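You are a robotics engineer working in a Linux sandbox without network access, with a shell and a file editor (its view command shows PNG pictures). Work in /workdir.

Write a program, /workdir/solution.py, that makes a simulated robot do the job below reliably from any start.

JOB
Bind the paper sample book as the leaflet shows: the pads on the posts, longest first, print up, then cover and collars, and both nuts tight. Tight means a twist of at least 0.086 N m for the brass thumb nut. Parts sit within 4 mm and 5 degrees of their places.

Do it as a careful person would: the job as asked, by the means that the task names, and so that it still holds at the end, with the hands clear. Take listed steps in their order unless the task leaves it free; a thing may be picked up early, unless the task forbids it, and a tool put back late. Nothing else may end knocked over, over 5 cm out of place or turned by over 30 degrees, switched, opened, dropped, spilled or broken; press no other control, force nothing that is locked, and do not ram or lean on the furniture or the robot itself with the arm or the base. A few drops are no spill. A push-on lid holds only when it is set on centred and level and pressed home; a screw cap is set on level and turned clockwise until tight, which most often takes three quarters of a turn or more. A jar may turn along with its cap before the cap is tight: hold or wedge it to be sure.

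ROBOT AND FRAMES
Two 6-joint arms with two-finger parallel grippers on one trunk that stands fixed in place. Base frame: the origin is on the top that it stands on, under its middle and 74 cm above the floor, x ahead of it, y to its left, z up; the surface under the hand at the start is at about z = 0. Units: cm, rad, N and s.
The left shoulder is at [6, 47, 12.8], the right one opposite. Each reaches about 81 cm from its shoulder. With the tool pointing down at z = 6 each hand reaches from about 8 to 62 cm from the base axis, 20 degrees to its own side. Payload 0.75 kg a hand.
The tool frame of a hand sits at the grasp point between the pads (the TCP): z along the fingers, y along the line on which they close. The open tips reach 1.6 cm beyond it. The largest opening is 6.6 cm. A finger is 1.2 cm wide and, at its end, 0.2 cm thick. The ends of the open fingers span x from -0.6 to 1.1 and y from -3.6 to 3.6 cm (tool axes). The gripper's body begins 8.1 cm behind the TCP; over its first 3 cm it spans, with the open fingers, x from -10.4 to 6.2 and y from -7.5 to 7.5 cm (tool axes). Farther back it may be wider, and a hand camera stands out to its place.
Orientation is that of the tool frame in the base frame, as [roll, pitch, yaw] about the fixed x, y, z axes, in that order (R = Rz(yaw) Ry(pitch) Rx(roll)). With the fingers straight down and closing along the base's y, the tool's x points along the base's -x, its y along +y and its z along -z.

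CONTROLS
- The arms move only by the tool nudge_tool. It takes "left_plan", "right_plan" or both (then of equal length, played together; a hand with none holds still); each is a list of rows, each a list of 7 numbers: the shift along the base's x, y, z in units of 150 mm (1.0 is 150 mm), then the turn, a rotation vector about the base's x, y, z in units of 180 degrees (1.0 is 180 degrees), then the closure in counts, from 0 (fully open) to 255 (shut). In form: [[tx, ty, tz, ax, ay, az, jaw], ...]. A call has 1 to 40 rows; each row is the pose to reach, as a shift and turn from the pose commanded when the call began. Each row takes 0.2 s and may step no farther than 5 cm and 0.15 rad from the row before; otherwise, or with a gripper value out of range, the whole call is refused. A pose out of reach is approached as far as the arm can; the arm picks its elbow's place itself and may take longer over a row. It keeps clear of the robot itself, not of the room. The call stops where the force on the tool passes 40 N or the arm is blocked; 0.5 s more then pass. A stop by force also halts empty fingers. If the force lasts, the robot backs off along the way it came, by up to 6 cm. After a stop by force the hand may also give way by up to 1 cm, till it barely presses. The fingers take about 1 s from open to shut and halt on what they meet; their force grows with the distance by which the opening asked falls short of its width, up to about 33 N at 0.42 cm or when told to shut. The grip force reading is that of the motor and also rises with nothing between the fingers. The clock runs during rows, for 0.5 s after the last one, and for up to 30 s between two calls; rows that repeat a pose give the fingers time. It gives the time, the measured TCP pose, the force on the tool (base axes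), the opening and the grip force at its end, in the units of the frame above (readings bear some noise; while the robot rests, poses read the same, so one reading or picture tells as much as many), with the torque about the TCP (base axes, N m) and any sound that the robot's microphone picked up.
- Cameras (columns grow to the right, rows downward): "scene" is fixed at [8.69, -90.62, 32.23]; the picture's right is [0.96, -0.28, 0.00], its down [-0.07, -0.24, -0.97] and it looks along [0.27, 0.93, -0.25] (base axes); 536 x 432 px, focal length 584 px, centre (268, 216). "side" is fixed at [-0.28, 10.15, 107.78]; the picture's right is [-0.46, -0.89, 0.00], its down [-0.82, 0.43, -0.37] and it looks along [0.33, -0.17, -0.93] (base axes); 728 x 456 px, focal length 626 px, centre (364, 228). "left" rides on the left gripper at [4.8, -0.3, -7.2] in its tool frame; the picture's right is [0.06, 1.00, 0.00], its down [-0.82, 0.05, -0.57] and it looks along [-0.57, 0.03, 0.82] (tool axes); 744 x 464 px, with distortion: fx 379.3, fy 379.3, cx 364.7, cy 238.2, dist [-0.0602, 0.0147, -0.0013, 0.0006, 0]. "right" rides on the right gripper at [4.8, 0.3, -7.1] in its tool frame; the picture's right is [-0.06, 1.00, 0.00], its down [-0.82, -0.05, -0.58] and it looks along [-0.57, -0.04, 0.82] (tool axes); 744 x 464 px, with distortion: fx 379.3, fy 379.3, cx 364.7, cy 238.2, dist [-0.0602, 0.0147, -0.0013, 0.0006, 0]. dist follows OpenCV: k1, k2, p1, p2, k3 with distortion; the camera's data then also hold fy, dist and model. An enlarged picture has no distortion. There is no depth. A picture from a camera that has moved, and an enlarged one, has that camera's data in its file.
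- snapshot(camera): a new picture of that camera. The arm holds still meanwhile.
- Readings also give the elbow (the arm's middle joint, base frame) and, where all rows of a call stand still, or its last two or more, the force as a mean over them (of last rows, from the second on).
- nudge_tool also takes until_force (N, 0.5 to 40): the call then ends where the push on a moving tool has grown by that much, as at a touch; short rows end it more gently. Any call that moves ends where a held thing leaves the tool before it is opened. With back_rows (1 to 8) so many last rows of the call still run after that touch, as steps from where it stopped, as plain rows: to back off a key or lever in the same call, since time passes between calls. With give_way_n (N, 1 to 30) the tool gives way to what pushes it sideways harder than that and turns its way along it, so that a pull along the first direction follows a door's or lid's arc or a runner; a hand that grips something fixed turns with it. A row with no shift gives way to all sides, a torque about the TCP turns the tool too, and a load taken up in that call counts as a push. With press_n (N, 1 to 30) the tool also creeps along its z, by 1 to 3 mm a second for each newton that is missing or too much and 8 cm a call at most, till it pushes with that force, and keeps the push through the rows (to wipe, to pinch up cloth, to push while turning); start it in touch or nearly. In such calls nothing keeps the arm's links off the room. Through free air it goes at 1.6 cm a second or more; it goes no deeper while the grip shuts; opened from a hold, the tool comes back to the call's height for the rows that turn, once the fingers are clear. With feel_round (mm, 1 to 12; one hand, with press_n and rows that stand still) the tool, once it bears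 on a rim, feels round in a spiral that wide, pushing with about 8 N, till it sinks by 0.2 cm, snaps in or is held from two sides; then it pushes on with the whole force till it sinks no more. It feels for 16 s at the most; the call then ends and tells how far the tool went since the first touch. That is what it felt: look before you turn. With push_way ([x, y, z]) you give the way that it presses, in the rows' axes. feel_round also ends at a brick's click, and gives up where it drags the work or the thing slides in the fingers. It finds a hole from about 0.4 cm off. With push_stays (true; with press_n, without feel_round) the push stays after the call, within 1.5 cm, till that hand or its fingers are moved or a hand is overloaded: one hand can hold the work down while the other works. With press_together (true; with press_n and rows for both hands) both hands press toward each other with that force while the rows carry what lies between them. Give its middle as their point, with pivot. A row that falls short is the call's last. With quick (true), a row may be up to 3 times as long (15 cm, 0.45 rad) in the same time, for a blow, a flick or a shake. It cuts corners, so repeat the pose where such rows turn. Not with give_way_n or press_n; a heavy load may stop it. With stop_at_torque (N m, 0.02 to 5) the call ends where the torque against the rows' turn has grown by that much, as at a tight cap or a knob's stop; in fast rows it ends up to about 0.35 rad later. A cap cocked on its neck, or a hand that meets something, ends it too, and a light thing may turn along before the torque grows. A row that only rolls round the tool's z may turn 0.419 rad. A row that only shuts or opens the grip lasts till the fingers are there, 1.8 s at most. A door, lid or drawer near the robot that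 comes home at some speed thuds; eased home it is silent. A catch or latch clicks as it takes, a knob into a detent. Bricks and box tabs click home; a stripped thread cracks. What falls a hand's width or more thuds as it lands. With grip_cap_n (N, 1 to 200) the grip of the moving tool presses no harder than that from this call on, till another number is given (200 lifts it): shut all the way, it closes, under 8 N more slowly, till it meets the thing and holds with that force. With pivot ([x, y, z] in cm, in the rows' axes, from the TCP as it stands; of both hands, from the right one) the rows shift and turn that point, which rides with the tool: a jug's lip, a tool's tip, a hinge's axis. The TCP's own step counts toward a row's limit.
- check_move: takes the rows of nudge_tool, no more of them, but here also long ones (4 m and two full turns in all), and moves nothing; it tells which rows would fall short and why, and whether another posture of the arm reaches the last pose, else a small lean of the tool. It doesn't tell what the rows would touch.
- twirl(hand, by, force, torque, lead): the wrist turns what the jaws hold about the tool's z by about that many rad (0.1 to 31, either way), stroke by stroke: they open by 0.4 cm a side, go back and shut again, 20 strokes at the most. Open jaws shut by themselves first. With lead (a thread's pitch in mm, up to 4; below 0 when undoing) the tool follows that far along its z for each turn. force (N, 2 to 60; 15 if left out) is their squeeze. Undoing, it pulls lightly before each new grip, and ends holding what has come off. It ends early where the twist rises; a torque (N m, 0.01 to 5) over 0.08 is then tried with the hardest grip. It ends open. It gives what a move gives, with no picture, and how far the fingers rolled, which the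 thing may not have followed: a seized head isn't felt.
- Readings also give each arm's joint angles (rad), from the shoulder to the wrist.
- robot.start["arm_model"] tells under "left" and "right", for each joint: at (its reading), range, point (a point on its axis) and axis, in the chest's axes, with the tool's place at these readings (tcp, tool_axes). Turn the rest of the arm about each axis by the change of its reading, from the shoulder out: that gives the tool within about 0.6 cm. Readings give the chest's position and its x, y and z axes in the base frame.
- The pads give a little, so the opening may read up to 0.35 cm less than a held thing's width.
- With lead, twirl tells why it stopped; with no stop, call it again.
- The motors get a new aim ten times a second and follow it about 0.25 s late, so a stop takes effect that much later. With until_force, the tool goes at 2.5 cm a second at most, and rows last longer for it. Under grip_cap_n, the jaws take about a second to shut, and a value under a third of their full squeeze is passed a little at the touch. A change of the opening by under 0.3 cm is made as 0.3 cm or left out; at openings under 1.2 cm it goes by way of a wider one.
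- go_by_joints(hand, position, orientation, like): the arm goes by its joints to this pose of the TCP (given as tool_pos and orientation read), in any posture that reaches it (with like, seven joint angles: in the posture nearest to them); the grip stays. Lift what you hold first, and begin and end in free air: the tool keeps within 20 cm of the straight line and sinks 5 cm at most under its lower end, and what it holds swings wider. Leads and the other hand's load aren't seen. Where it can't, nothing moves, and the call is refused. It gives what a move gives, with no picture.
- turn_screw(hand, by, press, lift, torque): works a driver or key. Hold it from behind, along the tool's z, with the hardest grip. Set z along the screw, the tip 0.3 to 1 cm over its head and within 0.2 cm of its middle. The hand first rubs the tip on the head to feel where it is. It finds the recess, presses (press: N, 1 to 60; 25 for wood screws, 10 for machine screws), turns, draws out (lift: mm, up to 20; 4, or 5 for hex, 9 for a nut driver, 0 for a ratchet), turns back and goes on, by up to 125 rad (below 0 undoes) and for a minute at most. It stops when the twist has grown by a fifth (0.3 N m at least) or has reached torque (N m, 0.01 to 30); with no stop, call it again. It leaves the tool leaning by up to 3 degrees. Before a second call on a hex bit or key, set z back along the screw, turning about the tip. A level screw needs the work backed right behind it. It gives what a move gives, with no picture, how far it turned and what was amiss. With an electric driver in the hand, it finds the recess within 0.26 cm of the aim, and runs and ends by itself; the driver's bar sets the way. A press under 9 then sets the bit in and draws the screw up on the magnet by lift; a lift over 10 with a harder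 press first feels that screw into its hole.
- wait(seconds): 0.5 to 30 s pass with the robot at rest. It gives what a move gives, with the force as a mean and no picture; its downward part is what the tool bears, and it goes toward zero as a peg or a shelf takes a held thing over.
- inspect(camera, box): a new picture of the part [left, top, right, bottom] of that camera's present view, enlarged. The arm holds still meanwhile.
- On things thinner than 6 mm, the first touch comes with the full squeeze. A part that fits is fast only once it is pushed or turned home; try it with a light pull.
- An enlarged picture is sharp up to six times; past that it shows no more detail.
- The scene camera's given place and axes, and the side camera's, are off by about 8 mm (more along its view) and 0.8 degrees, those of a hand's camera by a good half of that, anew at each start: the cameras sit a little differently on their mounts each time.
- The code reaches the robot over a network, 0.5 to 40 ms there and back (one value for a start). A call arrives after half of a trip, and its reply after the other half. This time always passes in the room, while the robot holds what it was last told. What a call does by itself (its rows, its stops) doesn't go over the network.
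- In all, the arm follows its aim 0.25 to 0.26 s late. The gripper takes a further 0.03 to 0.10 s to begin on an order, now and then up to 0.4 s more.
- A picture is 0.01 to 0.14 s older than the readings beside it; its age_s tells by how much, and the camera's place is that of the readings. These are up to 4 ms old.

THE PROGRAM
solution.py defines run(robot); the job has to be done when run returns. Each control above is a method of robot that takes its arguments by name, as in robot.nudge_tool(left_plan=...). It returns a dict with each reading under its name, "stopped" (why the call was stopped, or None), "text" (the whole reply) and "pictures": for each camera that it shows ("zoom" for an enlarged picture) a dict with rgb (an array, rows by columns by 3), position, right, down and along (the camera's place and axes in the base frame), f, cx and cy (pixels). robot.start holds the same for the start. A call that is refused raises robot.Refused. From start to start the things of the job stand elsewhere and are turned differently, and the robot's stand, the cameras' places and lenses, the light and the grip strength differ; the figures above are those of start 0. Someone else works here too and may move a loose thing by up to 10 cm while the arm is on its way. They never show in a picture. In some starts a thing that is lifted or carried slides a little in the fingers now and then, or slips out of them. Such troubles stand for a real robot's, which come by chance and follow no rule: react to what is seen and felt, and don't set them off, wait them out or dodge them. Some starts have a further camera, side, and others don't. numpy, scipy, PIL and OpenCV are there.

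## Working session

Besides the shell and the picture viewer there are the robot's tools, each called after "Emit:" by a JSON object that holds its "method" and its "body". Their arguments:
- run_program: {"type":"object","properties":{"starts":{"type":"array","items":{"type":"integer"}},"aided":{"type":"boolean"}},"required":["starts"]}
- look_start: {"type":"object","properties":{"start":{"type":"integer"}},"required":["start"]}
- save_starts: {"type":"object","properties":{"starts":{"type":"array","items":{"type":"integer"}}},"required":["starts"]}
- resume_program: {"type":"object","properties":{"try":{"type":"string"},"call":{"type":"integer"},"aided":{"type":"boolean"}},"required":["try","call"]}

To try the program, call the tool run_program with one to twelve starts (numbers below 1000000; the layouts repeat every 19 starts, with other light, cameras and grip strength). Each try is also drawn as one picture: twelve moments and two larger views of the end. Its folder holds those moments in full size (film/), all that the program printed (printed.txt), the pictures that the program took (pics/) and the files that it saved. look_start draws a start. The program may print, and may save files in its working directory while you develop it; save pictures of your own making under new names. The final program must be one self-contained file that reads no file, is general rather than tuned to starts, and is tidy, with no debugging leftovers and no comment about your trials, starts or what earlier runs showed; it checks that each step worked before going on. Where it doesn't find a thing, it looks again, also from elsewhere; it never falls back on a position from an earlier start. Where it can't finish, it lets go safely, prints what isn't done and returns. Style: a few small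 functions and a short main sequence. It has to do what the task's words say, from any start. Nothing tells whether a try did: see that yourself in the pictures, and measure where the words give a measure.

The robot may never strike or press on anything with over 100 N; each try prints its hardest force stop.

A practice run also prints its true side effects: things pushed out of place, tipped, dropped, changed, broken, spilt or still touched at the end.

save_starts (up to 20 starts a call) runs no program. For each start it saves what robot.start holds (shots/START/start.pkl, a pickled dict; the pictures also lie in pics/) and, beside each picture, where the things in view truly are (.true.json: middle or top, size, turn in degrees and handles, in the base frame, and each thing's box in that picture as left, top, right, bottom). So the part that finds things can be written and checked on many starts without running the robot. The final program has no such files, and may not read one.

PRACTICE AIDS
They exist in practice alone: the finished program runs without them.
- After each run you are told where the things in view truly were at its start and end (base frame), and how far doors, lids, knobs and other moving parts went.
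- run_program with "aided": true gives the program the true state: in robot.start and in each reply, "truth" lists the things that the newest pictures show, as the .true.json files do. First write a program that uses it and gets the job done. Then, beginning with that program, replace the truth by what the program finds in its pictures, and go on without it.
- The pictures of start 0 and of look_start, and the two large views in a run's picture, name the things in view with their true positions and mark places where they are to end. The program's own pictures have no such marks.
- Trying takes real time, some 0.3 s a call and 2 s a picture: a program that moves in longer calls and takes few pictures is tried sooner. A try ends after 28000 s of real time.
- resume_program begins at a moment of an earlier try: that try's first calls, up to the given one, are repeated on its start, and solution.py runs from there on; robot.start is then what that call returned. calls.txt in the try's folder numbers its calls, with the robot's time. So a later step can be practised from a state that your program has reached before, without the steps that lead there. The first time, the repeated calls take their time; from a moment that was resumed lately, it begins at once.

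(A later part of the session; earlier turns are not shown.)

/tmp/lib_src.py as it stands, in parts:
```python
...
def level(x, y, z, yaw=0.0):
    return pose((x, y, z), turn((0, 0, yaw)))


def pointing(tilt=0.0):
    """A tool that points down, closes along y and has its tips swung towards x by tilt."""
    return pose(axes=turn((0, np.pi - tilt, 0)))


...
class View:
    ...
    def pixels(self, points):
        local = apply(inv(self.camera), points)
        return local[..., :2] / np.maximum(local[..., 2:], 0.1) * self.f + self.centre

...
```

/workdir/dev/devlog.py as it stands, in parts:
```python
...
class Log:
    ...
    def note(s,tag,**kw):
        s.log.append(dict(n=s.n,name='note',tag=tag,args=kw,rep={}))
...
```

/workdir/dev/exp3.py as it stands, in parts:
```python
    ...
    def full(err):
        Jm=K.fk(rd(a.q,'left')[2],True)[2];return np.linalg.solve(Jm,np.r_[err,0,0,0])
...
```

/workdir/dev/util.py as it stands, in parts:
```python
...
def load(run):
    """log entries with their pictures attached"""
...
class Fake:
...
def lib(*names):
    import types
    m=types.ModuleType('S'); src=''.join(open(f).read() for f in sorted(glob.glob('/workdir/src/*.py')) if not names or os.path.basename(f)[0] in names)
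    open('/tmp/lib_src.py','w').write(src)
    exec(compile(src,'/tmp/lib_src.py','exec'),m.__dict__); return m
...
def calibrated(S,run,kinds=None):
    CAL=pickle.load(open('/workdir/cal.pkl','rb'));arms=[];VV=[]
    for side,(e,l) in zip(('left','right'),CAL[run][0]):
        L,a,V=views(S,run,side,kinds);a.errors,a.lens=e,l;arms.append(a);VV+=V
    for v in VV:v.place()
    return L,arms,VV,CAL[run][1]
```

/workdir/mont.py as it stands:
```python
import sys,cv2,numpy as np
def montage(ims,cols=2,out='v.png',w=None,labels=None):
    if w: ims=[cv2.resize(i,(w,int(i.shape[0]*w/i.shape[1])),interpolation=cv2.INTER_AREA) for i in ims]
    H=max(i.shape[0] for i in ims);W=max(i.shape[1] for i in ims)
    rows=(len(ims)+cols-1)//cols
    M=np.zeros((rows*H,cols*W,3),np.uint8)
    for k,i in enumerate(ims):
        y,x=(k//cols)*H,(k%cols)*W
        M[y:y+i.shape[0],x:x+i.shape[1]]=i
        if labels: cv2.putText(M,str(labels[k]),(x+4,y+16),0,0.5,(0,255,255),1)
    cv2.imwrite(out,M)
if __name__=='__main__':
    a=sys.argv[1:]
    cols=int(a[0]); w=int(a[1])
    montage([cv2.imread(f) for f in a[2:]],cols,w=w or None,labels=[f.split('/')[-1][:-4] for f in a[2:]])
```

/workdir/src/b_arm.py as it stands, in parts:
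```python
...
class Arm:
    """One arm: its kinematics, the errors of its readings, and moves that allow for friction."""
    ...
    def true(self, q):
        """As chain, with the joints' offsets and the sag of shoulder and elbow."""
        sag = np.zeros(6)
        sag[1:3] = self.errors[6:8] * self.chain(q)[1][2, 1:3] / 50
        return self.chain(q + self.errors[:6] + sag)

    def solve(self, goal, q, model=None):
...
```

View /workdir/start0/pics/000_side.png

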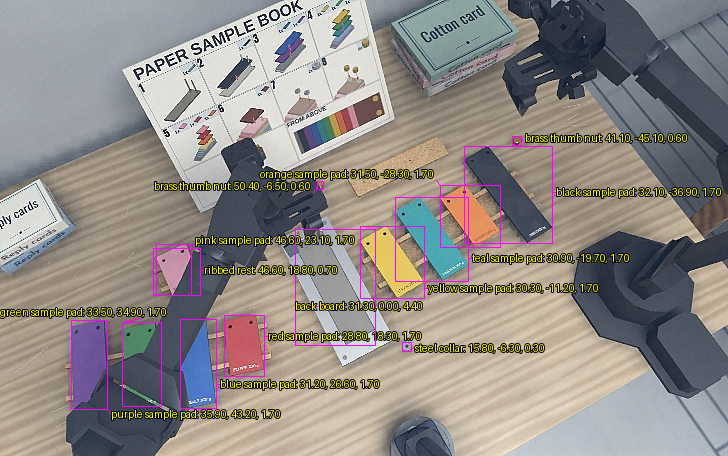

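View /workdir/start0/pics/000_scene.png

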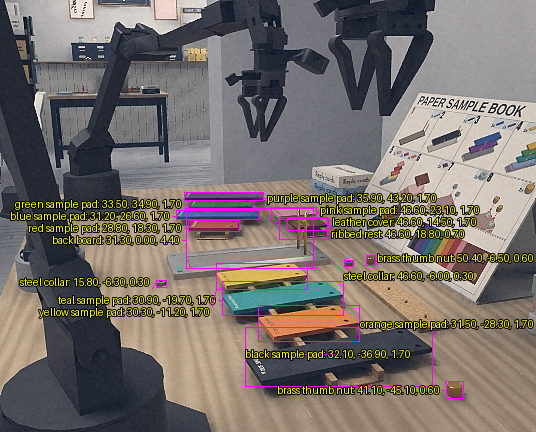

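```bash
cd /workdir && cat tab.py; cat dev/collect1.py; python -c "
import json
d=json.load(open('shots/0/pics/000_side.true.json'))
for t in (d if isinstance(d,list) else d.get('things',d)): print(t)
" | cut -c1-260; ls shots; nproc; free -g
```

```text
import json,glob,pickle,numpy as np
for s in range(19):
    T={}
    for f in sorted(glob.glob(f'shots/{s}/pics/*.true.json')):
        for t in json.load(open(f))['things']:
            T[(t['name'],tuple(t['centre']))]=t
    st=pickle.load(open(f'shots/{s}/start.pkl','rb'))
    print('==',s,list(st['pictures']),st['left_tool_pos'],st['right_tool_pos'],'scene',st['pictures']['scene']['position'], 'side',st['pictures'].get('side',{}).get('position'), st['chest position'])
    print('  '+'; '.join(f"{k[0].replace(' sample pad','')} {k[1][0]},{k[1][1]} {t['yaw']:.0f}"+(f" tilt{t['tilt']}" if t['tilt'] else '') for k,t in sorted(T.items())))

def run(robot):
    robot=Log(robot)
    try: main(robot)
    finally: robot.save()
def main(robot):
    arms={s:Arm(robot,s) for s in ('left','right')}
    truth={(t['name'],tuple(t['centre'])):t for t in robot.start['truth']}
    def go(a,T,tag):
        a.take(robot.log[[i for i,e in enumerate(robot.log) if 'left_tool_pos' in e['rep']][-1]]['rep'])
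        if a.solve(T,a.q) is None: return False
        s=a.move(T); robot.note('move',side=a.side,goal=T,err=gap(a.tool,T),q=a.q,stop=s)
        if s: print('stopped',tag,s)
        return True
    def snap(a,tag,**kw):
        robot.note('pic',what=tag,side=a.side,**kw)
        r=robot.snapshot(camera=a.side)
        for t in r.get('truth',[]): truth[(t['name'],tuple(t['centre']))]=t
    for s,a in arms.items():
        sg=1 if s=='left' else -1
        go(a,level(28,sg*26,33)@pointing(0),'up')
    for s,a in arms.items():
        sg=1 if s=='left' else -1
        for tilt in (20,0,-22):
            go(a,level(24,sg*24,40)@pointing(np.radians(tilt))@pose((-4.75,0,7.1)),'survey');snap(a,'survey')
    board=[t for t in truth.values() if t['name']=='back board']
    by=board[0]['centre'][1] if board else -10
    rng=np.random.default_rng(int(robot.start['left_tool_pos'][0]*100))
    for s,a in arms.items():
        sg=1 if s=='left' else -1
        for t in sorted(truth.values(),key=lambda t:t['centre'][1]):
            x,y,z=t['centre']
            if y*sg<0: continue
            if 'pad' in t['name'] or 'cover' in t['name']:
                L=t['size'][1];F=level(x,y,2,np.radians(t['yaw']+90))
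                h=max(10,L*0.9)
                for tl in (0,10,20):
                    if go(a,F@pose((-L/2+2,0,h))@pointing(np.radians(tl)),t['name']): snap(a,'pad',truth=t);break
            elif 'nut' in t['name'] or 'collar' in t['name']:
                yaw=np.arctan2(y-47*sg,x-6)*0.5
                for tl in (0,10,20,30):
                    if go(a,level(x,y,0.6,yaw)@pointing(np.radians(tl))@pose((0,0,-13)),t['name']):
                        snap(a,'small',truth=t)
                        robot.note('pic',what='smallzoom',side=a.side,truth=t);robot.inspect(camera=s,box=[241,55,489,210]);break
        for x,dy,z,yaw,tl in ((24,0,22,0,0),(32,6*sg,17,0,0),(30,0,14,-20*sg,10),(33,0,11.5,0,0)):
            if go(a,level(x,by+dy,z,np.radians(yaw))@pointing(np.radians(tl)),'board'): snap(a,'board',by=by)
        go(a,raised(a.tool,10),'up')
        go(a,level(28,sg*36,30)@pointing(0),'up')
    robot.note('truth',truth=list(truth.values()))
{'name': 'black sample pad', 'centre': [32.1, -36.9, 1.7], 'size': [5.6, 20.0, 0.6], 'yaw': -86.0, 'tilt': 0, 'foot_top_z': [1.4, 2.0], 'box': [464, 146, 552, 243]}
{'name': 'purple sample pad', 'centre': [35.9, 43.2, 1.7], 'size': [5.6, 18.5, 0.6], 'yaw': -106.0, 'tilt': 0, 'foot_top_z': [1.4, 2.0], 'box': [71, 320, 107, 409]}
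{'name': 'blue sample pad', 'centre': [31.2, 26.6, 1.7], 'size': [5.6, 17.0, 0.6], 'yaw': -106.0, 'tilt': 0, 'foot_top_z': [1.4, 2.0], 'box': [180, 319, 216, 408]}
{'name': 'teal sample pad', 'centre': [30.9, -19.7, 1.7], 'size': [5.6, 15.5, 0.6], 'yaw': -86.0, 'tilt': 0, 'foot_top_z': [1.4, 2.0], 'box': [395, 197, 468, 281]}
{'name': 'green sample pad', 'centre': [33.5, 34.9, 1.7], 'size': [5.6, 14.0, 0.6], 'yaw': -106.0, 'tilt': 0, 'foot_top_z': [1.4, 2.0], 'box': [122, 322, 161, 406]}
{'name': 'yellow sample pad', 'centre': [30.3, -11.2, 1.7], 'size': [5.6, 12.5, 0.6], 'yaw': -86.0, 'tilt': 0, 'foot_top_z': [1.4, 2.0], 'box': [360, 226, 424, 298]}
{'name': 'orange sample pad', 'centre': [31.5, -28.3, 1.7], 'size': [5.6, 11.0, 0.6], 'yaw': -86.0, 'tilt': 0, 'foot_top_z': [1.4, 2.0], 'box': [440, 185, 500, 247]}
{'name': 'red sample pad', 'centre': [28.8, 18.3, 1.7], 'size': [5.6, 9.5, 0.6], 'yaw': -106.0, 'tilt': 0, 'foot_top_z': [1.4, 2.0], 'box': [224, 315, 264, 376]}
{'name': 'pink sample pad', 'centre': [46.6, 23.1, 1.7], 'size': [5.6, 8.0, 0.6], 'yaw': -90.0, 'tilt': 0, 'foot_top_z': [1.4, 2.0], 'box': [156, 244, 191, 295]}
{'name': 'leather cover', 'centre': [46.6, 14.5, 1.7], 'size': [5.6, 6.5, 0.5], 'yaw': -90.0, 'tilt': 0, 'foot_top_z': [1.4, 1.9]}
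{'name': 'steel collar', 'centre': [46.6, -6.0, 0.3], 'size': [1.5, 1.5, 0.6], 'yaw': -32.0, 'tilt': 0, 'foot_top_z': [0.0, 0.6]}
{'name': 'steel collar', 'centre': [15.8, -6.3, 0.3], 'size': [1.5, 1.5, 0.6], 'yaw': -169.0, 'tilt': 0, 'foot_top_z': [0.0, 0.6], 'box': [402, 342, 411, 351]}
{'name': 'brass thumb nut', 'centre': [50.4, -6.5, 0.6], 'size': [1.5, 1.5, 1.2], 'yaw': -52.0, 'tilt': 0, 'foot_top_z': [0.0, 1.2], 'box': [317, 181, 323, 189]}
{'name': 'brass thumb nut', 'centre': [41.1, -45.1, 0.6], 'size': [1.5, 1.5, 1.2], 'yaw': -133.0, 'tilt': 0, 'foot_top_z': [0.0, 1.2], 'box': [512, 136, 521, 145]}
{'name': 'back board', 'centre': [31.3, 0.0, 4.4], 'size': [5.6, 20.8, 7.9], 'yaw': -90.0, 'tilt': 0, 'foot_top_z': [0.4, 8.3], 'box': [295, 229, 375, 345]}
{'name': 'ribbed rest', 'centre': [46.6, 18.8, 0.7], 'size': [17.2, 5.2, 1.4], 'yaw': -90.0, 'tilt': 0, 'foot_top_z': [0.0, 1.4], 'box': [153, 248, 200, 295]}
0
1
10
100
1005
1006
1007
101
102
103
104
11
12
13
14
15
16
17
18
19
2
20008
20009
21
3
33
4
40
5
500010
500011
52
6
7
8
9
900012
900013
999999
2
               total        used        free      shared  buff/cache   available
Mem:               3           0           3           0           0           3
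Swap:              0           0           0
```

```bash
cd /workdir && cat > dev/layouts.py <<'EOF'
import json,glob,pickle,numpy as np,os
def things(s):
    T={}
    for f in sorted(glob.glob(f'/workdir/shots/{s}/pics/*.true.json')):
        for t in json.load(open(f))['things']:
            T[(t['name'],tuple(t['centre']))]=t
    return list(T.values())
def all_layouts():
    out={}
    for d in sorted(glob.glob('/workdir/shots/*'),key=lambda d:int(os.path.basename(d))):
        s=int(os.path.basename(d)); out.setdefault(s%19,{})[s]=things(s)
    return out
EOF
cat > lay1.py <<'EOF'
import sys;sys.path.insert(0,'dev')
from layouts import *
import cv2
from mont import montage
A=all_layouts()
for l in sorted(A):
    names={}
    for s,T in A[l].items():
        for t in T: names.setdefault(t['name'],set()).add(tuple(t['centre']))
    print(l,list(A[l]),{k[:6]:len(v) for k,v in names.items() if len(v)!=1})
print(set(t['name'] for l in A for s in A[l] for t in A[l][s]))
EOF
python lay1.py
```

```text
0 [0, 19, 1007] {'steel ': 2, 'brass ': 2, 'ribbed': 2}
1 [1, 20008, 900012] {'black ': 2, 'pink s': 2, 'leathe': 2, 'steel ': 2, 'brass ': 3}
2 [2, 21, 40, 20009, 900013] {'purple': 2, 'orange': 2, 'pink s': 2, 'steel ': 2, 'brass ': 2, 'ribbed': 2}
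3 [3] {'steel ': 2, 'brass ': 2}
4 [4] {'steel ': 2, 'brass ': 2}
5 [5, 100] {'blue s': 2, 'steel ': 2, 'brass ': 3, 'ribbed': 2}
6 [6, 101, 500010] {'purple': 2, 'red sa': 2, 'steel ': 2, 'brass ': 3, 'ribbed': 2}
7 [7, 102, 500011] {'steel ': 2, 'brass ': 2, 'ribbed': 2}
8 [8, 103] {'black ': 2, 'purple': 2, 'blue s': 2, 'teal s': 2, 'green ': 2, 'yellow': 2, 'orange': 2, 'red sa': 2, 'steel ': 2, 'brass ': 2, 'ribbed': 2}
9 [9, 104] {'steel ': 2, 'brass ': 2}
10 [10, 999999] {'steel ': 2, 'brass ': 2}
11 [11] {'steel ': 2, 'brass ': 2}
12 [12] {'steel ': 2, 'brass ': 2}
13 [13] {'steel ': 2, 'brass ': 2}
14 [14, 33, 52] {'steel ': 2, 'brass ': 2, 'ribbed': 2}
15 [15] {'steel ': 2, 'brass ': 2}
16 [16] {'steel ': 2, 'brass ': 2}
17 [17, 1005] {'steel ': 2, 'brass ': 2}
18 [18, 1006] {'green ': 2, 'pink s': 2, 'leathe': 2, 'steel ': 3, 'brass ': 3, 'ribbed': 2}
{'pink sample pad', 'leaflet', 'ribbed rest', 'black sample pad', 'green sample pad', 'orange sample pad', 'leather cover', 'reply card pack', 'yellow sample pad', 'peg board', 'purple sample pad', 'blue sample pad', 'back board', 'teal sample pad', 'red sample pad', 'card stock pack', 'brass thumb nut', 'steel collar'}
```

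```bash
cd /workdir && cat > lay2.py <<'EOF'
import sys;sys.path.insert(0,'dev')
from layouts import *
A=all_layouts()
for l in (1,2,5,6,8,18):
    names={}
    for s,T in A[l].items():
        for t in T: names.setdefault(t['name'],{}).setdefault(tuple(t['centre']),[]).append((s,round(t['yaw'])))
    print('==',l)
    for k,v in names.items():
        if len(v)>(2 if k[:5] in('steel','brass') else 1) and 'rest' not in k: print('  ',k,v)
for l in A:
    for s,T in A[l].items():
        for t in T:
            if t['name'] in('leaflet','reply card pack','card stock pack','peg board','ribbed rest') and l in(0,2,8): print(l,s,t['name'],t['centre'],t['size'],t['yaw'],t['tilt'],t['foot_top_z'])
EOF
python lay2.py | cut -c1-220 | head -90
```

```text
== 1
   black sample pad {(20.6, -28.1, 1.7): [(1, -97), (20008, -97)], (20.7, -28.1, 1.7): [(900012, -97)]}
   pink sample pad {(48.6, 34.9, 1.7): [(1, -88), (20008, -88)], (48.6, 35.0, 1.7): [(900012, -88)]}
   leather cover {(48.9, 26.3, 1.7): [(1, -88), (20008, -88)], (48.9, 26.4, 1.7): [(900012, -88)]}
   brass thumb nut {(49.0, 13.4, 0.6): [(1, 18), (20008, 18), (900012, 18)], (43.5, -26.0, 0.6): [(1, 104), (20008, 104)], (43.6, -26.0, 0.6): [(900012, 104)]}
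== 2
   purple sample pad {(34.5, 53.7, 1.7): [(2, -97), (21, -97)], (34.6, 53.7, 1.7): [(40, -97), (20009, -97), (900013, -97)]}
   orange sample pad {(27.9, -23.8, 1.7): [(2, -109), (21, -109)], (27.9, -23.9, 1.7): [(40, -109), (20009, -109), (900013, -109)]}
   pink sample pad {(47.7, 34.3, 1.7): [(2, -92), (21, -92)], (47.7, 34.2, 1.7): [(40, -92), (20009, -92), (900013, -92)]}
== 5
   blue sample pad {(28.2, 34.8, 1.7): [(5, -91)], (28.1, 34.8, 1.7): [(100, -91)]}
   brass thumb nut {(48.7, 13.7, 0.6): [(5, -32), (100, -32)], (50.8, -23.9, 0.6): [(5, 81)], (50.9, -23.9, 0.6): [(100, 81)]}
== 6
   purple sample pad {(28.5, 50.5, 1.7): [(6, -97)], (28.6, 50.4, 1.7): [(101, -97), (500010, -97)]}
   red sample pad {(25.4, 24.9, 1.7): [(6, -97)], (25.4, 24.8, 1.7): [(101, -97), (500010, -97)]}
   brass thumb nut {(48.7, 7.9, 0.6): [(6, -162)], (49.1, -10.1, 1.4): [(6, -40), (101, -40), (500010, -40)], (48.7, 7.8, 0.6): [(101, -162), (500010, -162)]}
== 8
   black sample pad {(26.2, -52.3, 1.7): [(8, -103)], (26.3, -52.3, 1.7): [(103, -103)]}
   purple sample pad {(27.2, 29.2, 1.7): [(8, -89)], (27.2, 29.3, 1.7): [(103, -89)]}
   blue sample pad {(27.5, 12.0, 1.7): [(8, -89)], (27.5, 12.1, 1.7): [(103, -89)]}
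   teal sample pad {(30.0, -35.5, 1.7): [(8, -103)], (30.1, -35.5, 1.7): [(103, -103)]}
   green sample pad {(27.3, 20.6, 1.7): [(8, -89)], (27.3, 20.7, 1.7): [(103, -89)]}
   yellow sample pad {(31.9, -27.1, 1.7): [(8, -103)], (32.0, -27.1, 1.7): [(103, -103)]}
   orange sample pad {(28.1, -43.9, 1.7): [(8, -103)], (28.2, -43.9, 1.7): [(103, -103)]}
   red sample pad {(27.6, 3.4, 1.7): [(8, -89)], (27.6, 3.5, 1.7): [(103, -89)]}
== 18
   green sample pad {(18.6, 21.7, 1.7): [(18, -88)], (18.5, 21.7, 1.7): [(1006, -88)]}
   pink sample pad {(44.0, 22.3, 1.7): [(18, -61)], (44.0, 22.4, 1.7): [(1006, -61)]}
   leather cover {(48.2, 14.8, 1.7): [(18, -61)], (48.1, 14.8, 1.7): [(1006, -61)]}
   steel collar {(52.5, -21.9, 0.3): [(18, 114)], (49.4, 1.0, 0.3): [(18, -153), (1006, -153)], (52.5, -21.8, 0.3): [(1006, 114)]}
   brass thumb nut {(34.9, 6.0, 0.6): [(18, 164), (1006, 164)], (16.0, -37.6, 0.6): [(18, 24)], (16.1, -37.6, 0.6): [(1006, 24)]}
0 0 ribbed rest [46.6, 18.8, 0.7] [17.2, 5.2, 1.4] -90.0 0 [0.0, 1.4]
0 19 ribbed rest [31.2, -24.0, 0.7] [34.4, 6.2, 1.4] -86.0 0 [0.0, 1.4]
0 1007 ribbed rest [46.6, 18.8, 0.7] [17.2, 5.2, 1.4] -90.0 0 [0.0, 1.4]
2 2 ribbed rest [29.2, -19.8, 0.7] [34.4, 6.2, 1.4] -109.0 0 [0.0, 1.4]
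2 21 ribbed rest [29.2, -19.8, 0.7] [34.4, 6.2, 1.4] -109.0 0 [0.0, 1.4]
2 40 leaflet [63.6, 5.9, 13.3] [42.0, 19.3, 26.5] -93.0 0 [0.0, 26.5]
2 20009 ribbed rest [29.2, -19.8, 0.7] [34.4, 6.2, 1.4] -109.0 0 [0.0, 1.4]
2 900013 ribbed rest [32.9, 40.9, 0.7] [34.4, 6.2, 1.4] -97.0 0 [0.0, 1.4]
2 900013 ribbed rest [29.2, -19.8, 0.7] [34.4, 6.2, 1.4] -109.0 0 [0.0, 1.4]
8 8 ribbed rest [27.4, 16.3, 0.7] [34.4, 6.2, 1.4] -89.0 0 [0.0, 1.4]
8 103 reply card pack [67.0, 35.0, 4.5] [14.0, 10.0, 3.0] -83.0 0 [3.0, 6.0]
8 103 ribbed rest [29.1, -39.7, 0.7] [34.4, 6.2, 1.4] -103.0 0 [0.0, 1.4]
```

```bash
cd /workdir && cat > lay3.py <<'EOF'
import sys;sys.path.insert(0,'dev')
from layouts import *
import cv2
from mont import montage
A=all_layouts()
COL={'black':(60,50,50),'purple':(160,60,120),'blue':(200,90,40),'teal':(150,150,20),'green':(60,150,50),'yellow':(40,210,230),'orange':(30,130,240),'red':(50,50,200),'pink':(200,160,240),'leather':(40,60,100),'steel':(200,200,200),'brass':(0,190,255),'back':(140,140,140),'peg':(90,140,190),'ribbed':(110,160,200),'leaflet':(255,255,255)}
K=5
def px(x,y): return np.array([(62-y)*K,(64-x)*K])
def one(l):
    im=np.full((64*K,124*K,3),95,np.uint8)
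    T={}
    for s in A[l]:
        for t in A[l][s]: T[(t['name'],round(t['centre'][0]/2),round(t['centre'][1]/2))]=t
    for t in sorted(T.values(),key=lambda t:t['foot_top_z'][1]):
        x,y,z=t['centre'];a=np.radians(t['yaw']);w,h=t['size'][:2]
        c=np.array([[w,h],[-w,h],[-w,-h],[w,-h]])/2@np.array([[np.cos(a),np.sin(a)],[-np.sin(a),np.cos(a)]])+(x,y)
        cv2.fillPoly(im,[np.int32([px(*p) for p in c])],COL.get(t['name'].split()[0],(180,220,180)))
    for sy in (47,-47):
        cv2.circle(im,tuple(np.int32(px(6,sy))),int(58.3*K),(0,255,0),1);cv2.circle(im,tuple(np.int32(px(6,sy))),int(66*K),(0,160,0),1);cv2.circle(im,tuple(np.int32(px(6,sy))),10*K,(0,0,0),-1)
    cv2.putText(im,str(l),(5,25),0,0.8,(0,255,255),2)
    return im
if __name__=='__main__':
    montage([one(int(l)) for l in sys.argv[1:]],3)
EOF
python lay3.py 0 1 2 3 4 5 6 7 8 9 10 11 && cp v.png v1.png && python lay3.py 12 13 14 15 16 17 18
```

```text
(no output)
```

View /workdir/v1.png

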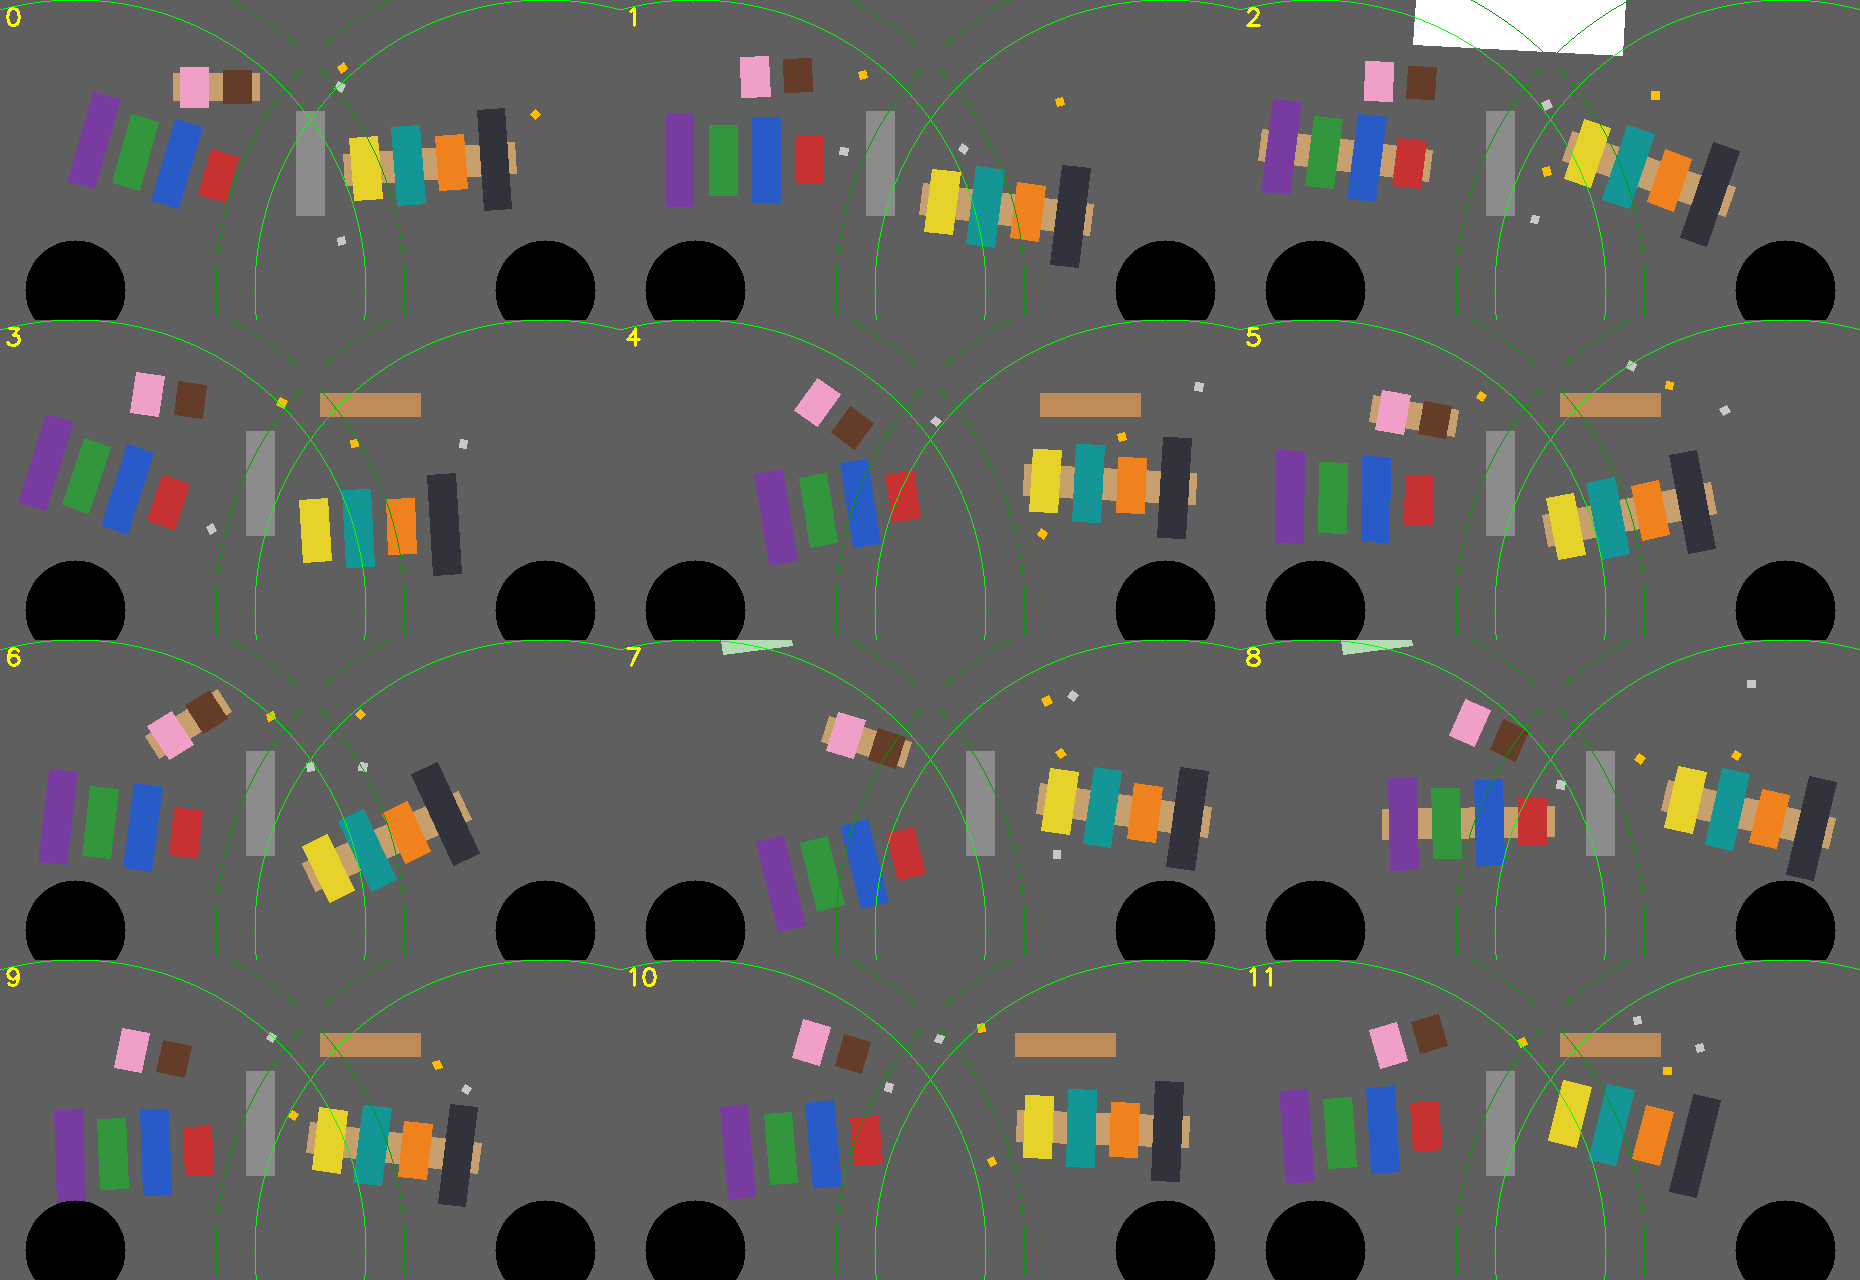

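View /workdir/v.png

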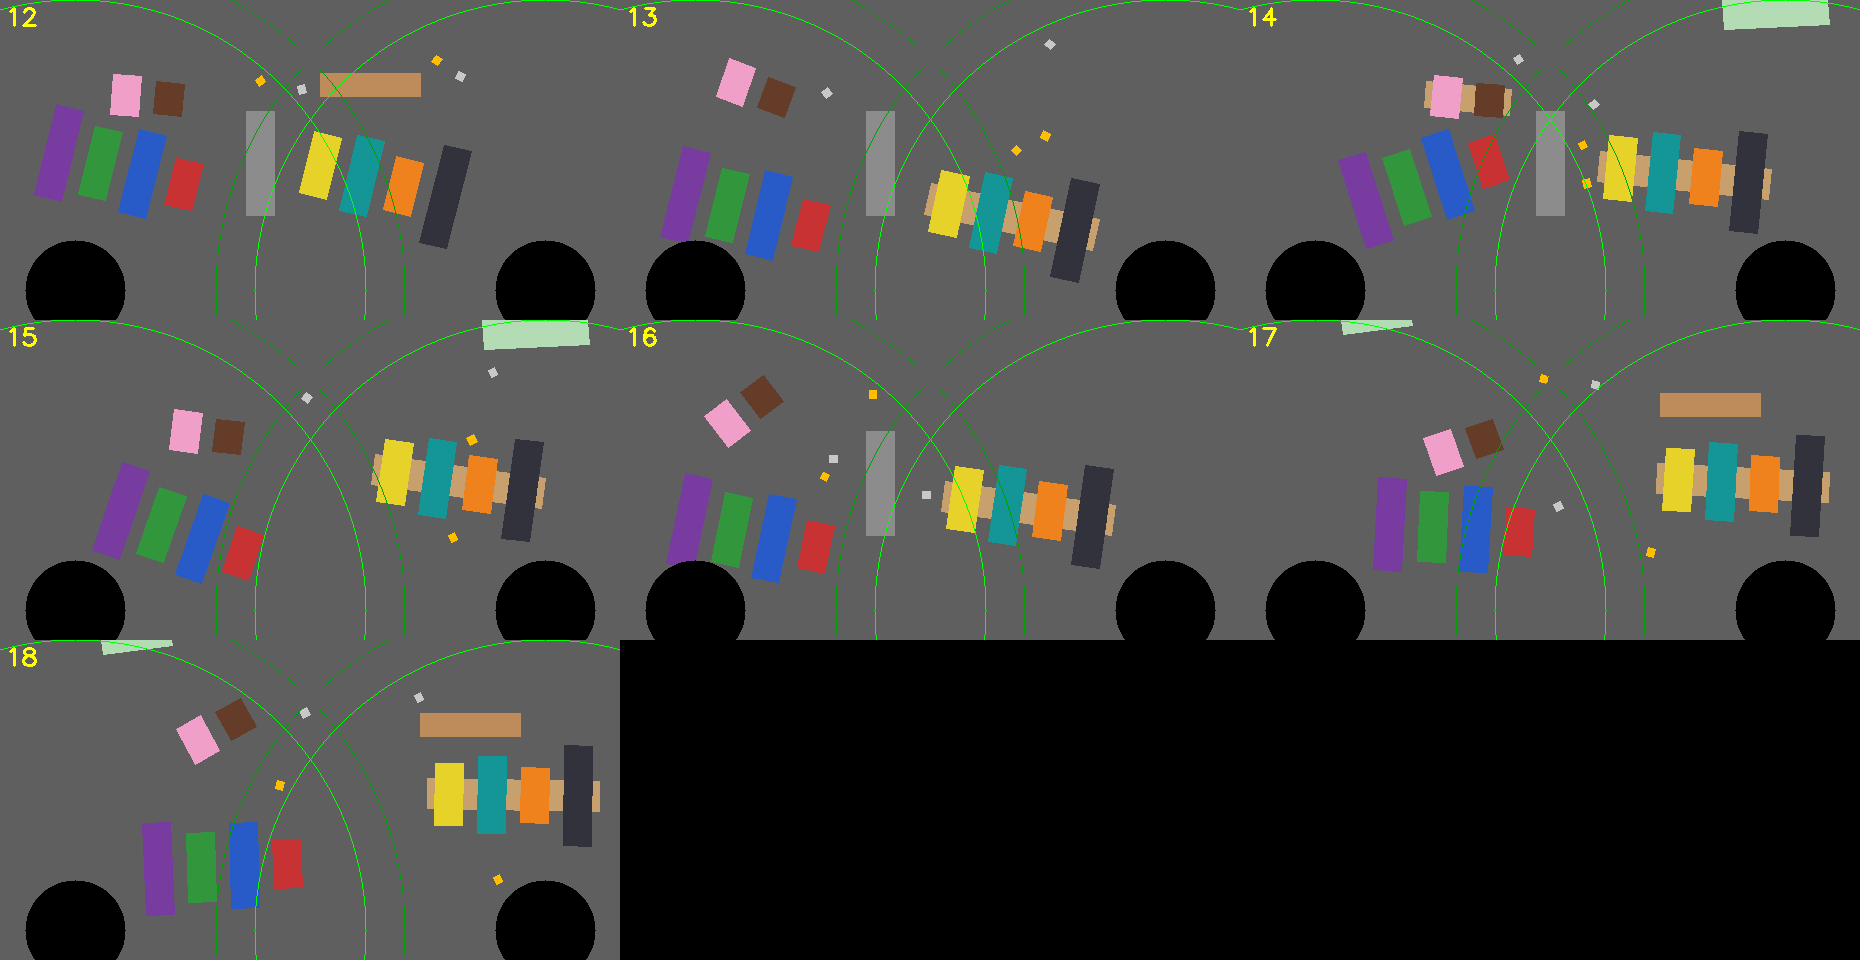

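```bash
cd /workdir && cat > an20.py <<'EOF'
import sys,time;sys.path.insert(0,'dev')
from util import *
S=lib()
L=pickle.load(open('runs/010_start4/log.pkl','rb'))
a=S.Arm(Fake(L),'right')
print(np.degrees(a.limits).round(0).T, np.degrees(a.rest), a.points,a.axes)
print(L[0]['rep'].keys())
for z in (1.7,3,6,9.3,10.5,13,16):
  row=[]
  for tilt in (0,3,6,15,30):
    q=a.q;last=None
    for r in np.arange(40,80,.25):
        T=S.level(6+r,-47,z)@S.pointing(np.radians(tilt));q=a.solve(T,q)
        if q is None or (q<a.limits[:,0]).any() or (q>a.limits[:,1]).any():break
        last=(r,np.degrees(q[[1,2,4]]).round(0))
    row.append(last)
  print(z,row)
q=a.q
for r in (25,30,40,50,54,56,57):
    T=S.level(6+r,-47,10)@S.pointing(0);t=time.time();q=a.solve(T,q);print(r,None if q is None else np.degrees(q).round(0),round(time.time()-t,4))
import glob
for s in range(19):
    st=pickle.load(open(f'shots/{s}/start.pkl','rb'));print(s,np.round(st['chest position'],1),np.round(st['arm_model']['left']['point'][0],1),np.round(st['arm_model']['right']['point'][0],1),end=' | ')
EOF
python an20.py
```

```text
[[-175. -104.    2. -175. -105. -175.]
 [ 175.   70.  178.  175.  126.  175.]] [ 23.66 -25.1  108.4    0.04  97.09  23.56] [[  6.009 -47.008   8.01 ]
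 [  6.009 -47.008  12.81 ]
 [ -0.71  -49.95   42.51 ]
 [ 17.487 -41.973  44.84 ]
 [ 26.575 -37.989  46.01 ]
 [ 26.505 -38.009  35.53 ]] [[ 0.     0.     1.   ]
 [-0.402  0.916  0.   ]
 [-0.402  0.916  0.   ]
 [ 0.91   0.399  0.117]
 [-0.402  0.916  0.001]
 [-0.006 -0.002 -1.   ]]
dict_keys(['stopped', 'text', 'time', 'left_tool_pos', 'left_orientation', 'left_wrist_force', 'left_moment', 'left_opening', 'left_grip_force', 'left_joint angles', 'left_elbow', 'right_tool_pos', 'right_orientation', 'right_wrist_force', 'right_moment', 'right_opening', 'right_grip_force', 'right_joint angles', 'right_elbow', 'chest position', 'chest axes', 'truth', 'arm_model', 'pictures'])
1.7 [(np.float64(59.75), array([66., 20., 94.])), (np.float64(60.75), array([65., 21., 90.])), (np.float64(62.0), array([69., 15., 90.])), (np.float64(65.0), array([66., 20., 78.])), (np.float64(70.0), array([68., 22., 61.]))]
3 [(np.float64(59.5), array([64., 21., 95.])), (np.float64(60.75), array([68., 14., 95.])), (np.float64(61.75), array([66., 17., 91.])), (np.float64(65.0), array([69., 13., 83.])), (np.float64(70.0), array([68., 18., 64.]))]
6 [(np.float64(59.0), array([62., 19., 99.])), (np.float64(60.0), array([62., 20., 95.])), (np.float64(61.0), array([61., 21., 91.])), (np.float64(64.25), array([62., 21., 82.])), (np.float64(69.5), array([65., 19., 66.]))]
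9.3 [(np.float64(58.25), array([ 61.,  16., 104.])), (np.float64(59.25), array([ 60.,  18., 100.])), (np.float64(60.25), array([59., 20., 96.])), (np.float64(63.5), array([60., 19., 86.])), (np.float64(68.75), array([61., 21., 68.]))]
10.5 [(np.float64(57.75), array([ 57.,  20., 103.])), (np.float64(59.0), array([ 61.,  12., 103.])), (np.float64(60.0), array([59., 17., 98.])), (np.float64(63.25), array([60., 17., 89.])), (np.float64(68.5), array([60., 20., 70.]))]
13 [(np.float64(57.0), array([ 56.,  18., 106.])), (np.float64(58.0), array([ 55.,  20., 102.])), (np.float64(59.25), array([ 59.,  13., 103.])), (np.float64(62.5), array([58., 15., 92.])), (np.float64(67.75), array([57., 21., 72.]))]
16 [(np.float64(55.75), array([ 51.,  21., 108.])), (np.float64(57.0), array([ 54.,  15., 108.])), (np.float64(58.0), array([ 53.,  18., 103.])), (np.float64(61.25), array([53., 20., 93.])), (np.float64(67.0), array([59., 12., 79.]))]
25 [ -0. -15. 131.  -0.  64.  -0.] 0.0015
30 [ -0.  -5. 122.  -0.  64.  -0.] 0.0012
40 [-0. 12. 99. -0. 69. -0.] 0.0012
50 [-0. 31. 70. -0. 79. -0.] 0.0015
54 [-0. 41. 53. -0. 87. -0.] 0.0012
56 [-0. 47. 41. -0. 92. -0.] 0.0012
57 [-0. 51. 33. -0. 96. -0.] 0.0012
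0 [ 0.   0.  12.8] [ 6.  47.  -4.8] [  6.  -47.   -4.8] | 1 [ 0.   0.  12.8] [ 6.  47.  -4.8] [  6.  -47.   -4.8] | 2 [ 0.   0.  12.8] [ 6.  47.  -4.8] [  6.  -47.   -4.8] | 3 [-0.   0.  12.8] [ 6.  47.  -4.8] [  6.  -47.   -4.8] | 4 [-0.  -0.  12.8] [ 6.  47.  -4.8] [  6.  -47.   -4.8] | 5 [-0.   0.  12.8] [ 6.  47.  -4.8] [  6.  -47.   -4.8] | 6 [-0.  -0.  12.8] [ 6.  47.  -4.8] [  6.  -47.   -4.8] | 7 [ 0.   0.  12.8] [ 6.  47.  -4.8] [  6.  -47.   -4.8] | 8 [ 0.   0.  12.8] [ 6.  47.  -4.8] [  6.  -47.   -4.8] | 9 [ 0.   0.  12.8] [ 6.  47.  -4.8] [  6.  -47.   -4.8] | 10 [-0.  -0.  12.8] [ 6.  47.  -4.8] [  6.  -47.   -4.8] | 11 [-0.   0.  12.8] [ 6.  47.  -4.8] [  6.  -47.   -4.8] | 12 [-0.  -0.  12.8] [ 6.  47.  -4.8] [  6.  -47.   -4.8] | 13 [-0.   0.  12.8] [ 6.  47.  -4.8] [  6.  -47.   -4.8] | 14 [-0.   0.  12.8] [ 6.  47.  -4.8] [  6.  -47.   -4.8] | 15 [ 0.  -0.  12.8] [ 6.  47.  -4.8] [  6.  -47.   -4.8] | 16 [-0.   0.  12.8] [ 6.  47.  -4.8] [  6.  -47.   -4.8] | 17 [ 0.  -0.  12.8] [ 6.  47.  -4.8] [  6.  -47.   -4.8] | 18 [-0.  -0.  12.8] [ 6.  47.  -4.8] [  6.  -47.   -4.8] | 
```

```bash
cd /workdir && python - <<'EOF'
import cv2,sys
from mont import montage
import glob
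ims=[]
for f in ['shots/0/pics/000_side.png','shots/3/pics/000_scene.png','shots/5/pics/000_scene.png','shots/7/pics/000_scene.png']:
    i=cv2.imread(f)
    if i is not None: ims.append(i)
montage(ims,2)
EOF
```

```text
(no output)
```

View /workdir/v.png

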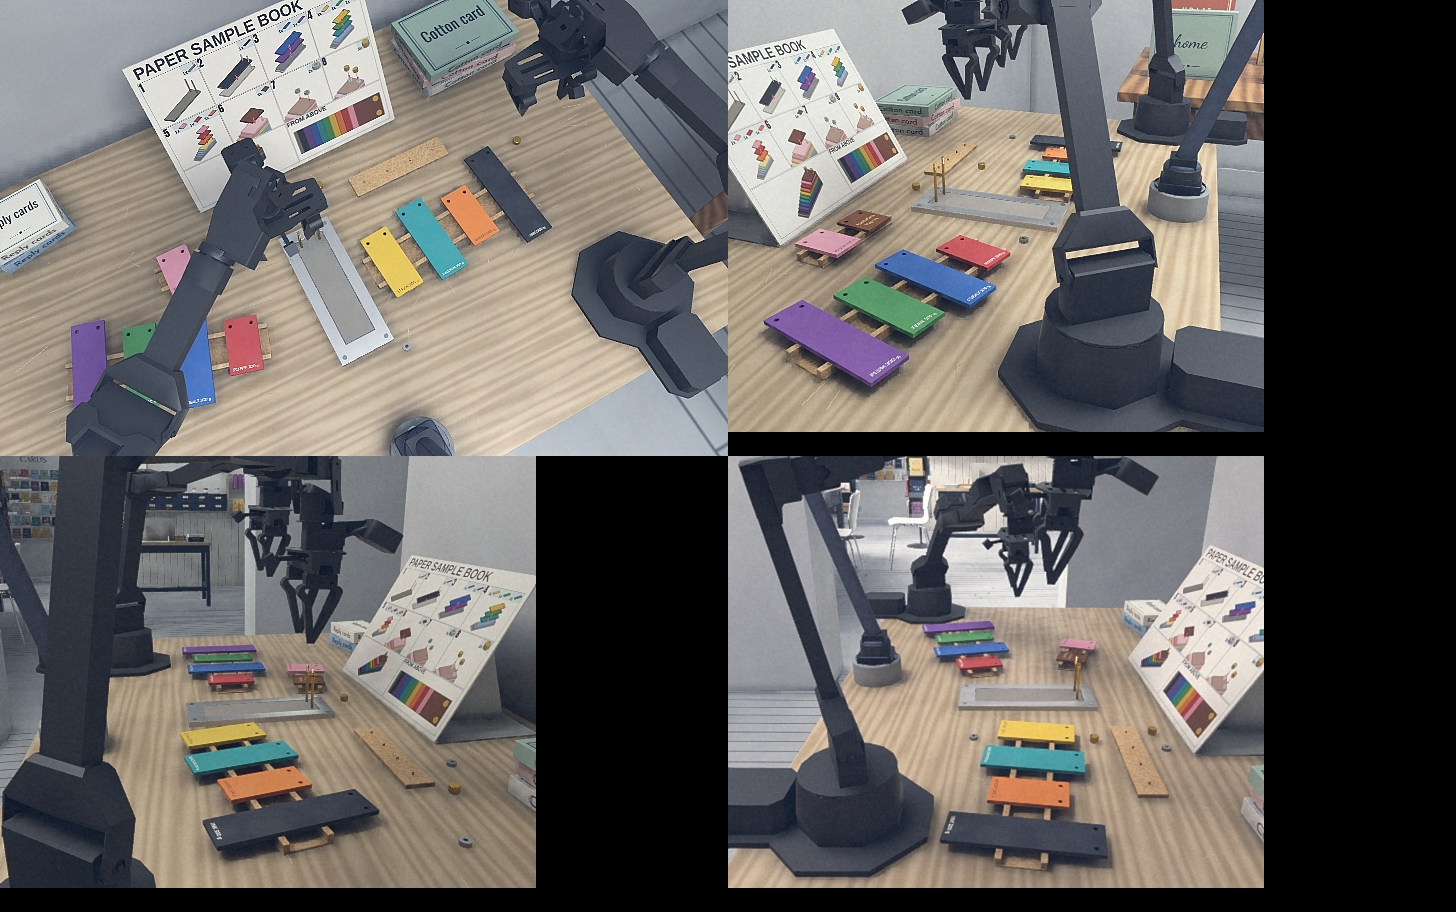

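```bash
cd /workdir && grep -v settle runs/010_start4/printed.txt | head -60; cat > an21.py <<'EOF'
import sys,time;sys.path.insert(0,'dev')
from util import *
S=lib();ims=[];lab=[]
for run in ['runs/008_start2','runs/009_start33','runs/009_start25','runs/009_start37']:
    L,arms,V,pl=calibrated(S,run,['survey','smallzoom'])
    for v in V:
        if v.note['what']!='smallzoom':continue
        t=v.note['truth'];c=v.pixels(np.array(t['centre']));c=np.int32(np.clip(c,90,v.size-90))
        ims.append(cv2.resize(v.rgb[c[1]-90:c[1]+90,c[0]-90:c[0]+90,::-1],None,fx=2,fy=2,interpolation=cv2.INTER_CUBIC));lab.append('%s %s %s'%(run[-2:],t['name'][:5],t['tilt']))
montage(ims,4,labels=lab)
EOF
python an21.py
```

```text
board [ 40.45 -10.12   1.  ] [ 0.  0. -0.]
[-0.4 -0.1  0.   1.2  0.1 -0.4  0.3  0.   0.   0.1  0. ]
[ 0.6  0.1 -0.2 -1.6  0.5 -1.8  0.1  0.2  0.2  0.2 -0. ]
black pad hover 0.95 [1.2 1.8 0.7] [ 0.   0.  -0.2]
above [ 0.2 -0.3 -0.6] [0.1 0.2 0. ]
down [3.1 0.4 1.6] [-0.  -0.2  0.1]
grip 5.51 [3.3 0.2 2.1] [ 0.1 -0.3  0.1]
held 0.98 [ 0.  -0.6 -0.4] [ 0.2  0.3 -0.3]
held 1.00 [-0.1 -0.   0.1] [ 0.  -0.4  0. ]
posts 1.00 [ 0.2 -0.2  1.8] [-0. -0.  0.]
True
sink [ 0.4  0.4 -6.9] [-0.6  1.2  0.2]
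[0.1, 1.0, 1.8] None
sink [ -0.   -0.8 -14.7] [-1.4  1.8  0.2]
[-3.2, -3.8, 0.9] None
sink [  0.   -1.5 -20.6] [-1.9  2.2  0.1]
[-1.0, -0.8, 1.8] None
held 0.80 [-0.  0.  0.] [-0.  -0.1  0. ]
home [1.2 0.1 3.3] [-0.1 -0.1  0.2]
[-0.6, -1.2, 17.7] None
home [ 1.4 -0.1  3.3] [ 0.5 -0.5 -0.2]
[-0.5, -1.9, 24.4] None
placed 0.76 [-0.4  0.8  2.3] [ 0.  0. -0.]
teal pad hover 1.00 [0.6 0.5 0.6] [ 0.  -0.  -0.1]
above [ 0.6 -0.2  0.4] [-0.  -0.4  0.2]
down [-0.4  0.9 -0.3] [ 0.2 -0.2 -0.4]
grip 5.51 [-0.3  1.   0. ] [ 0.3 -0.2 -0.4]
held 1.00 [ 0.  -1.3 -0.4] [-0.1  1.3 -0.6]
held 0.96 [-0.  0.  0.] [ 0.  -0.3  0. ]
posts 0.99 [0.  0.2 1.8] [-0.   0.   0.1]
False
sink [-0.9 -0.4 -4.7] [-0.3  1.2 -0.1]
[-3.4, -4.6, -1.9] None
sink [-0.4 -0.8 -8.2] [-0.6  1.2 -0.1]
[-3.0, -5.0, 1.4] None
sink [  0.1  -1.5 -13.6] [-1.1  1.6 -0.2]
[-0.2, -1.2, 2.6] None
held 0.92 [-0.2  0.2  1.1] [-0.1 -3.5  0.5]
home [ 0.4 -1.6 -0. ] [ 0.3  0.2 -0. ]
[1.5, 1.1, 13.1] None
home [ 0.7 -1.1  0. ] [ 0.2 -0.2  0.2]
[-5.6, -8.8, 14.1] None
placed 0.85 [-0.1 -0.5  0.3] [0.  0.  0.1]
yellow pad hover 1.00 [0.5 0.1 0.3] [-0. -0. -0.]
above [1.1 0.5 0.2] [ 0.  -0.2  0.1]
down [ 1.4  0.5 -1.6] [ 0.1 -0.3 -0. ]
down [ 1.1  0.  -1.6] [ 0.1  0.  -0.2]
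down [ 0.1 -0.5 -2. ] [-0.2  0.   0.4]
grip 5.53 [-2.2  0.6 -1.9] [-0.2  0.4  0.6]
held 1.00 [ 2.3 -1.8  0.3] [-0.2  0.  -3.1]
held 0.94 [ 0.  0. -0.] [ 0.1 -0.2  0.1]
posts 0.99 [ 0.  -0.3  1.8] [-0.   0.   0.1]
True
sink [ 0.1 -0.  -7.8] [-0.3  1.4 -0. ]
[-1.6, -1.9, 2.7] None
sink [  0.2  -0.7 -16.5] [-1.   1.8 -0. ]
[-2.4, -2.0, 0.4] None
sink [  0.1  -1.1 -22.7] [-1.5  2.2 -0. ]
[0.0, -2.6, 2.1] None
held 0.73 [-0.1  0.1  0.7] [ 0.3 -2.1  0.2]
```

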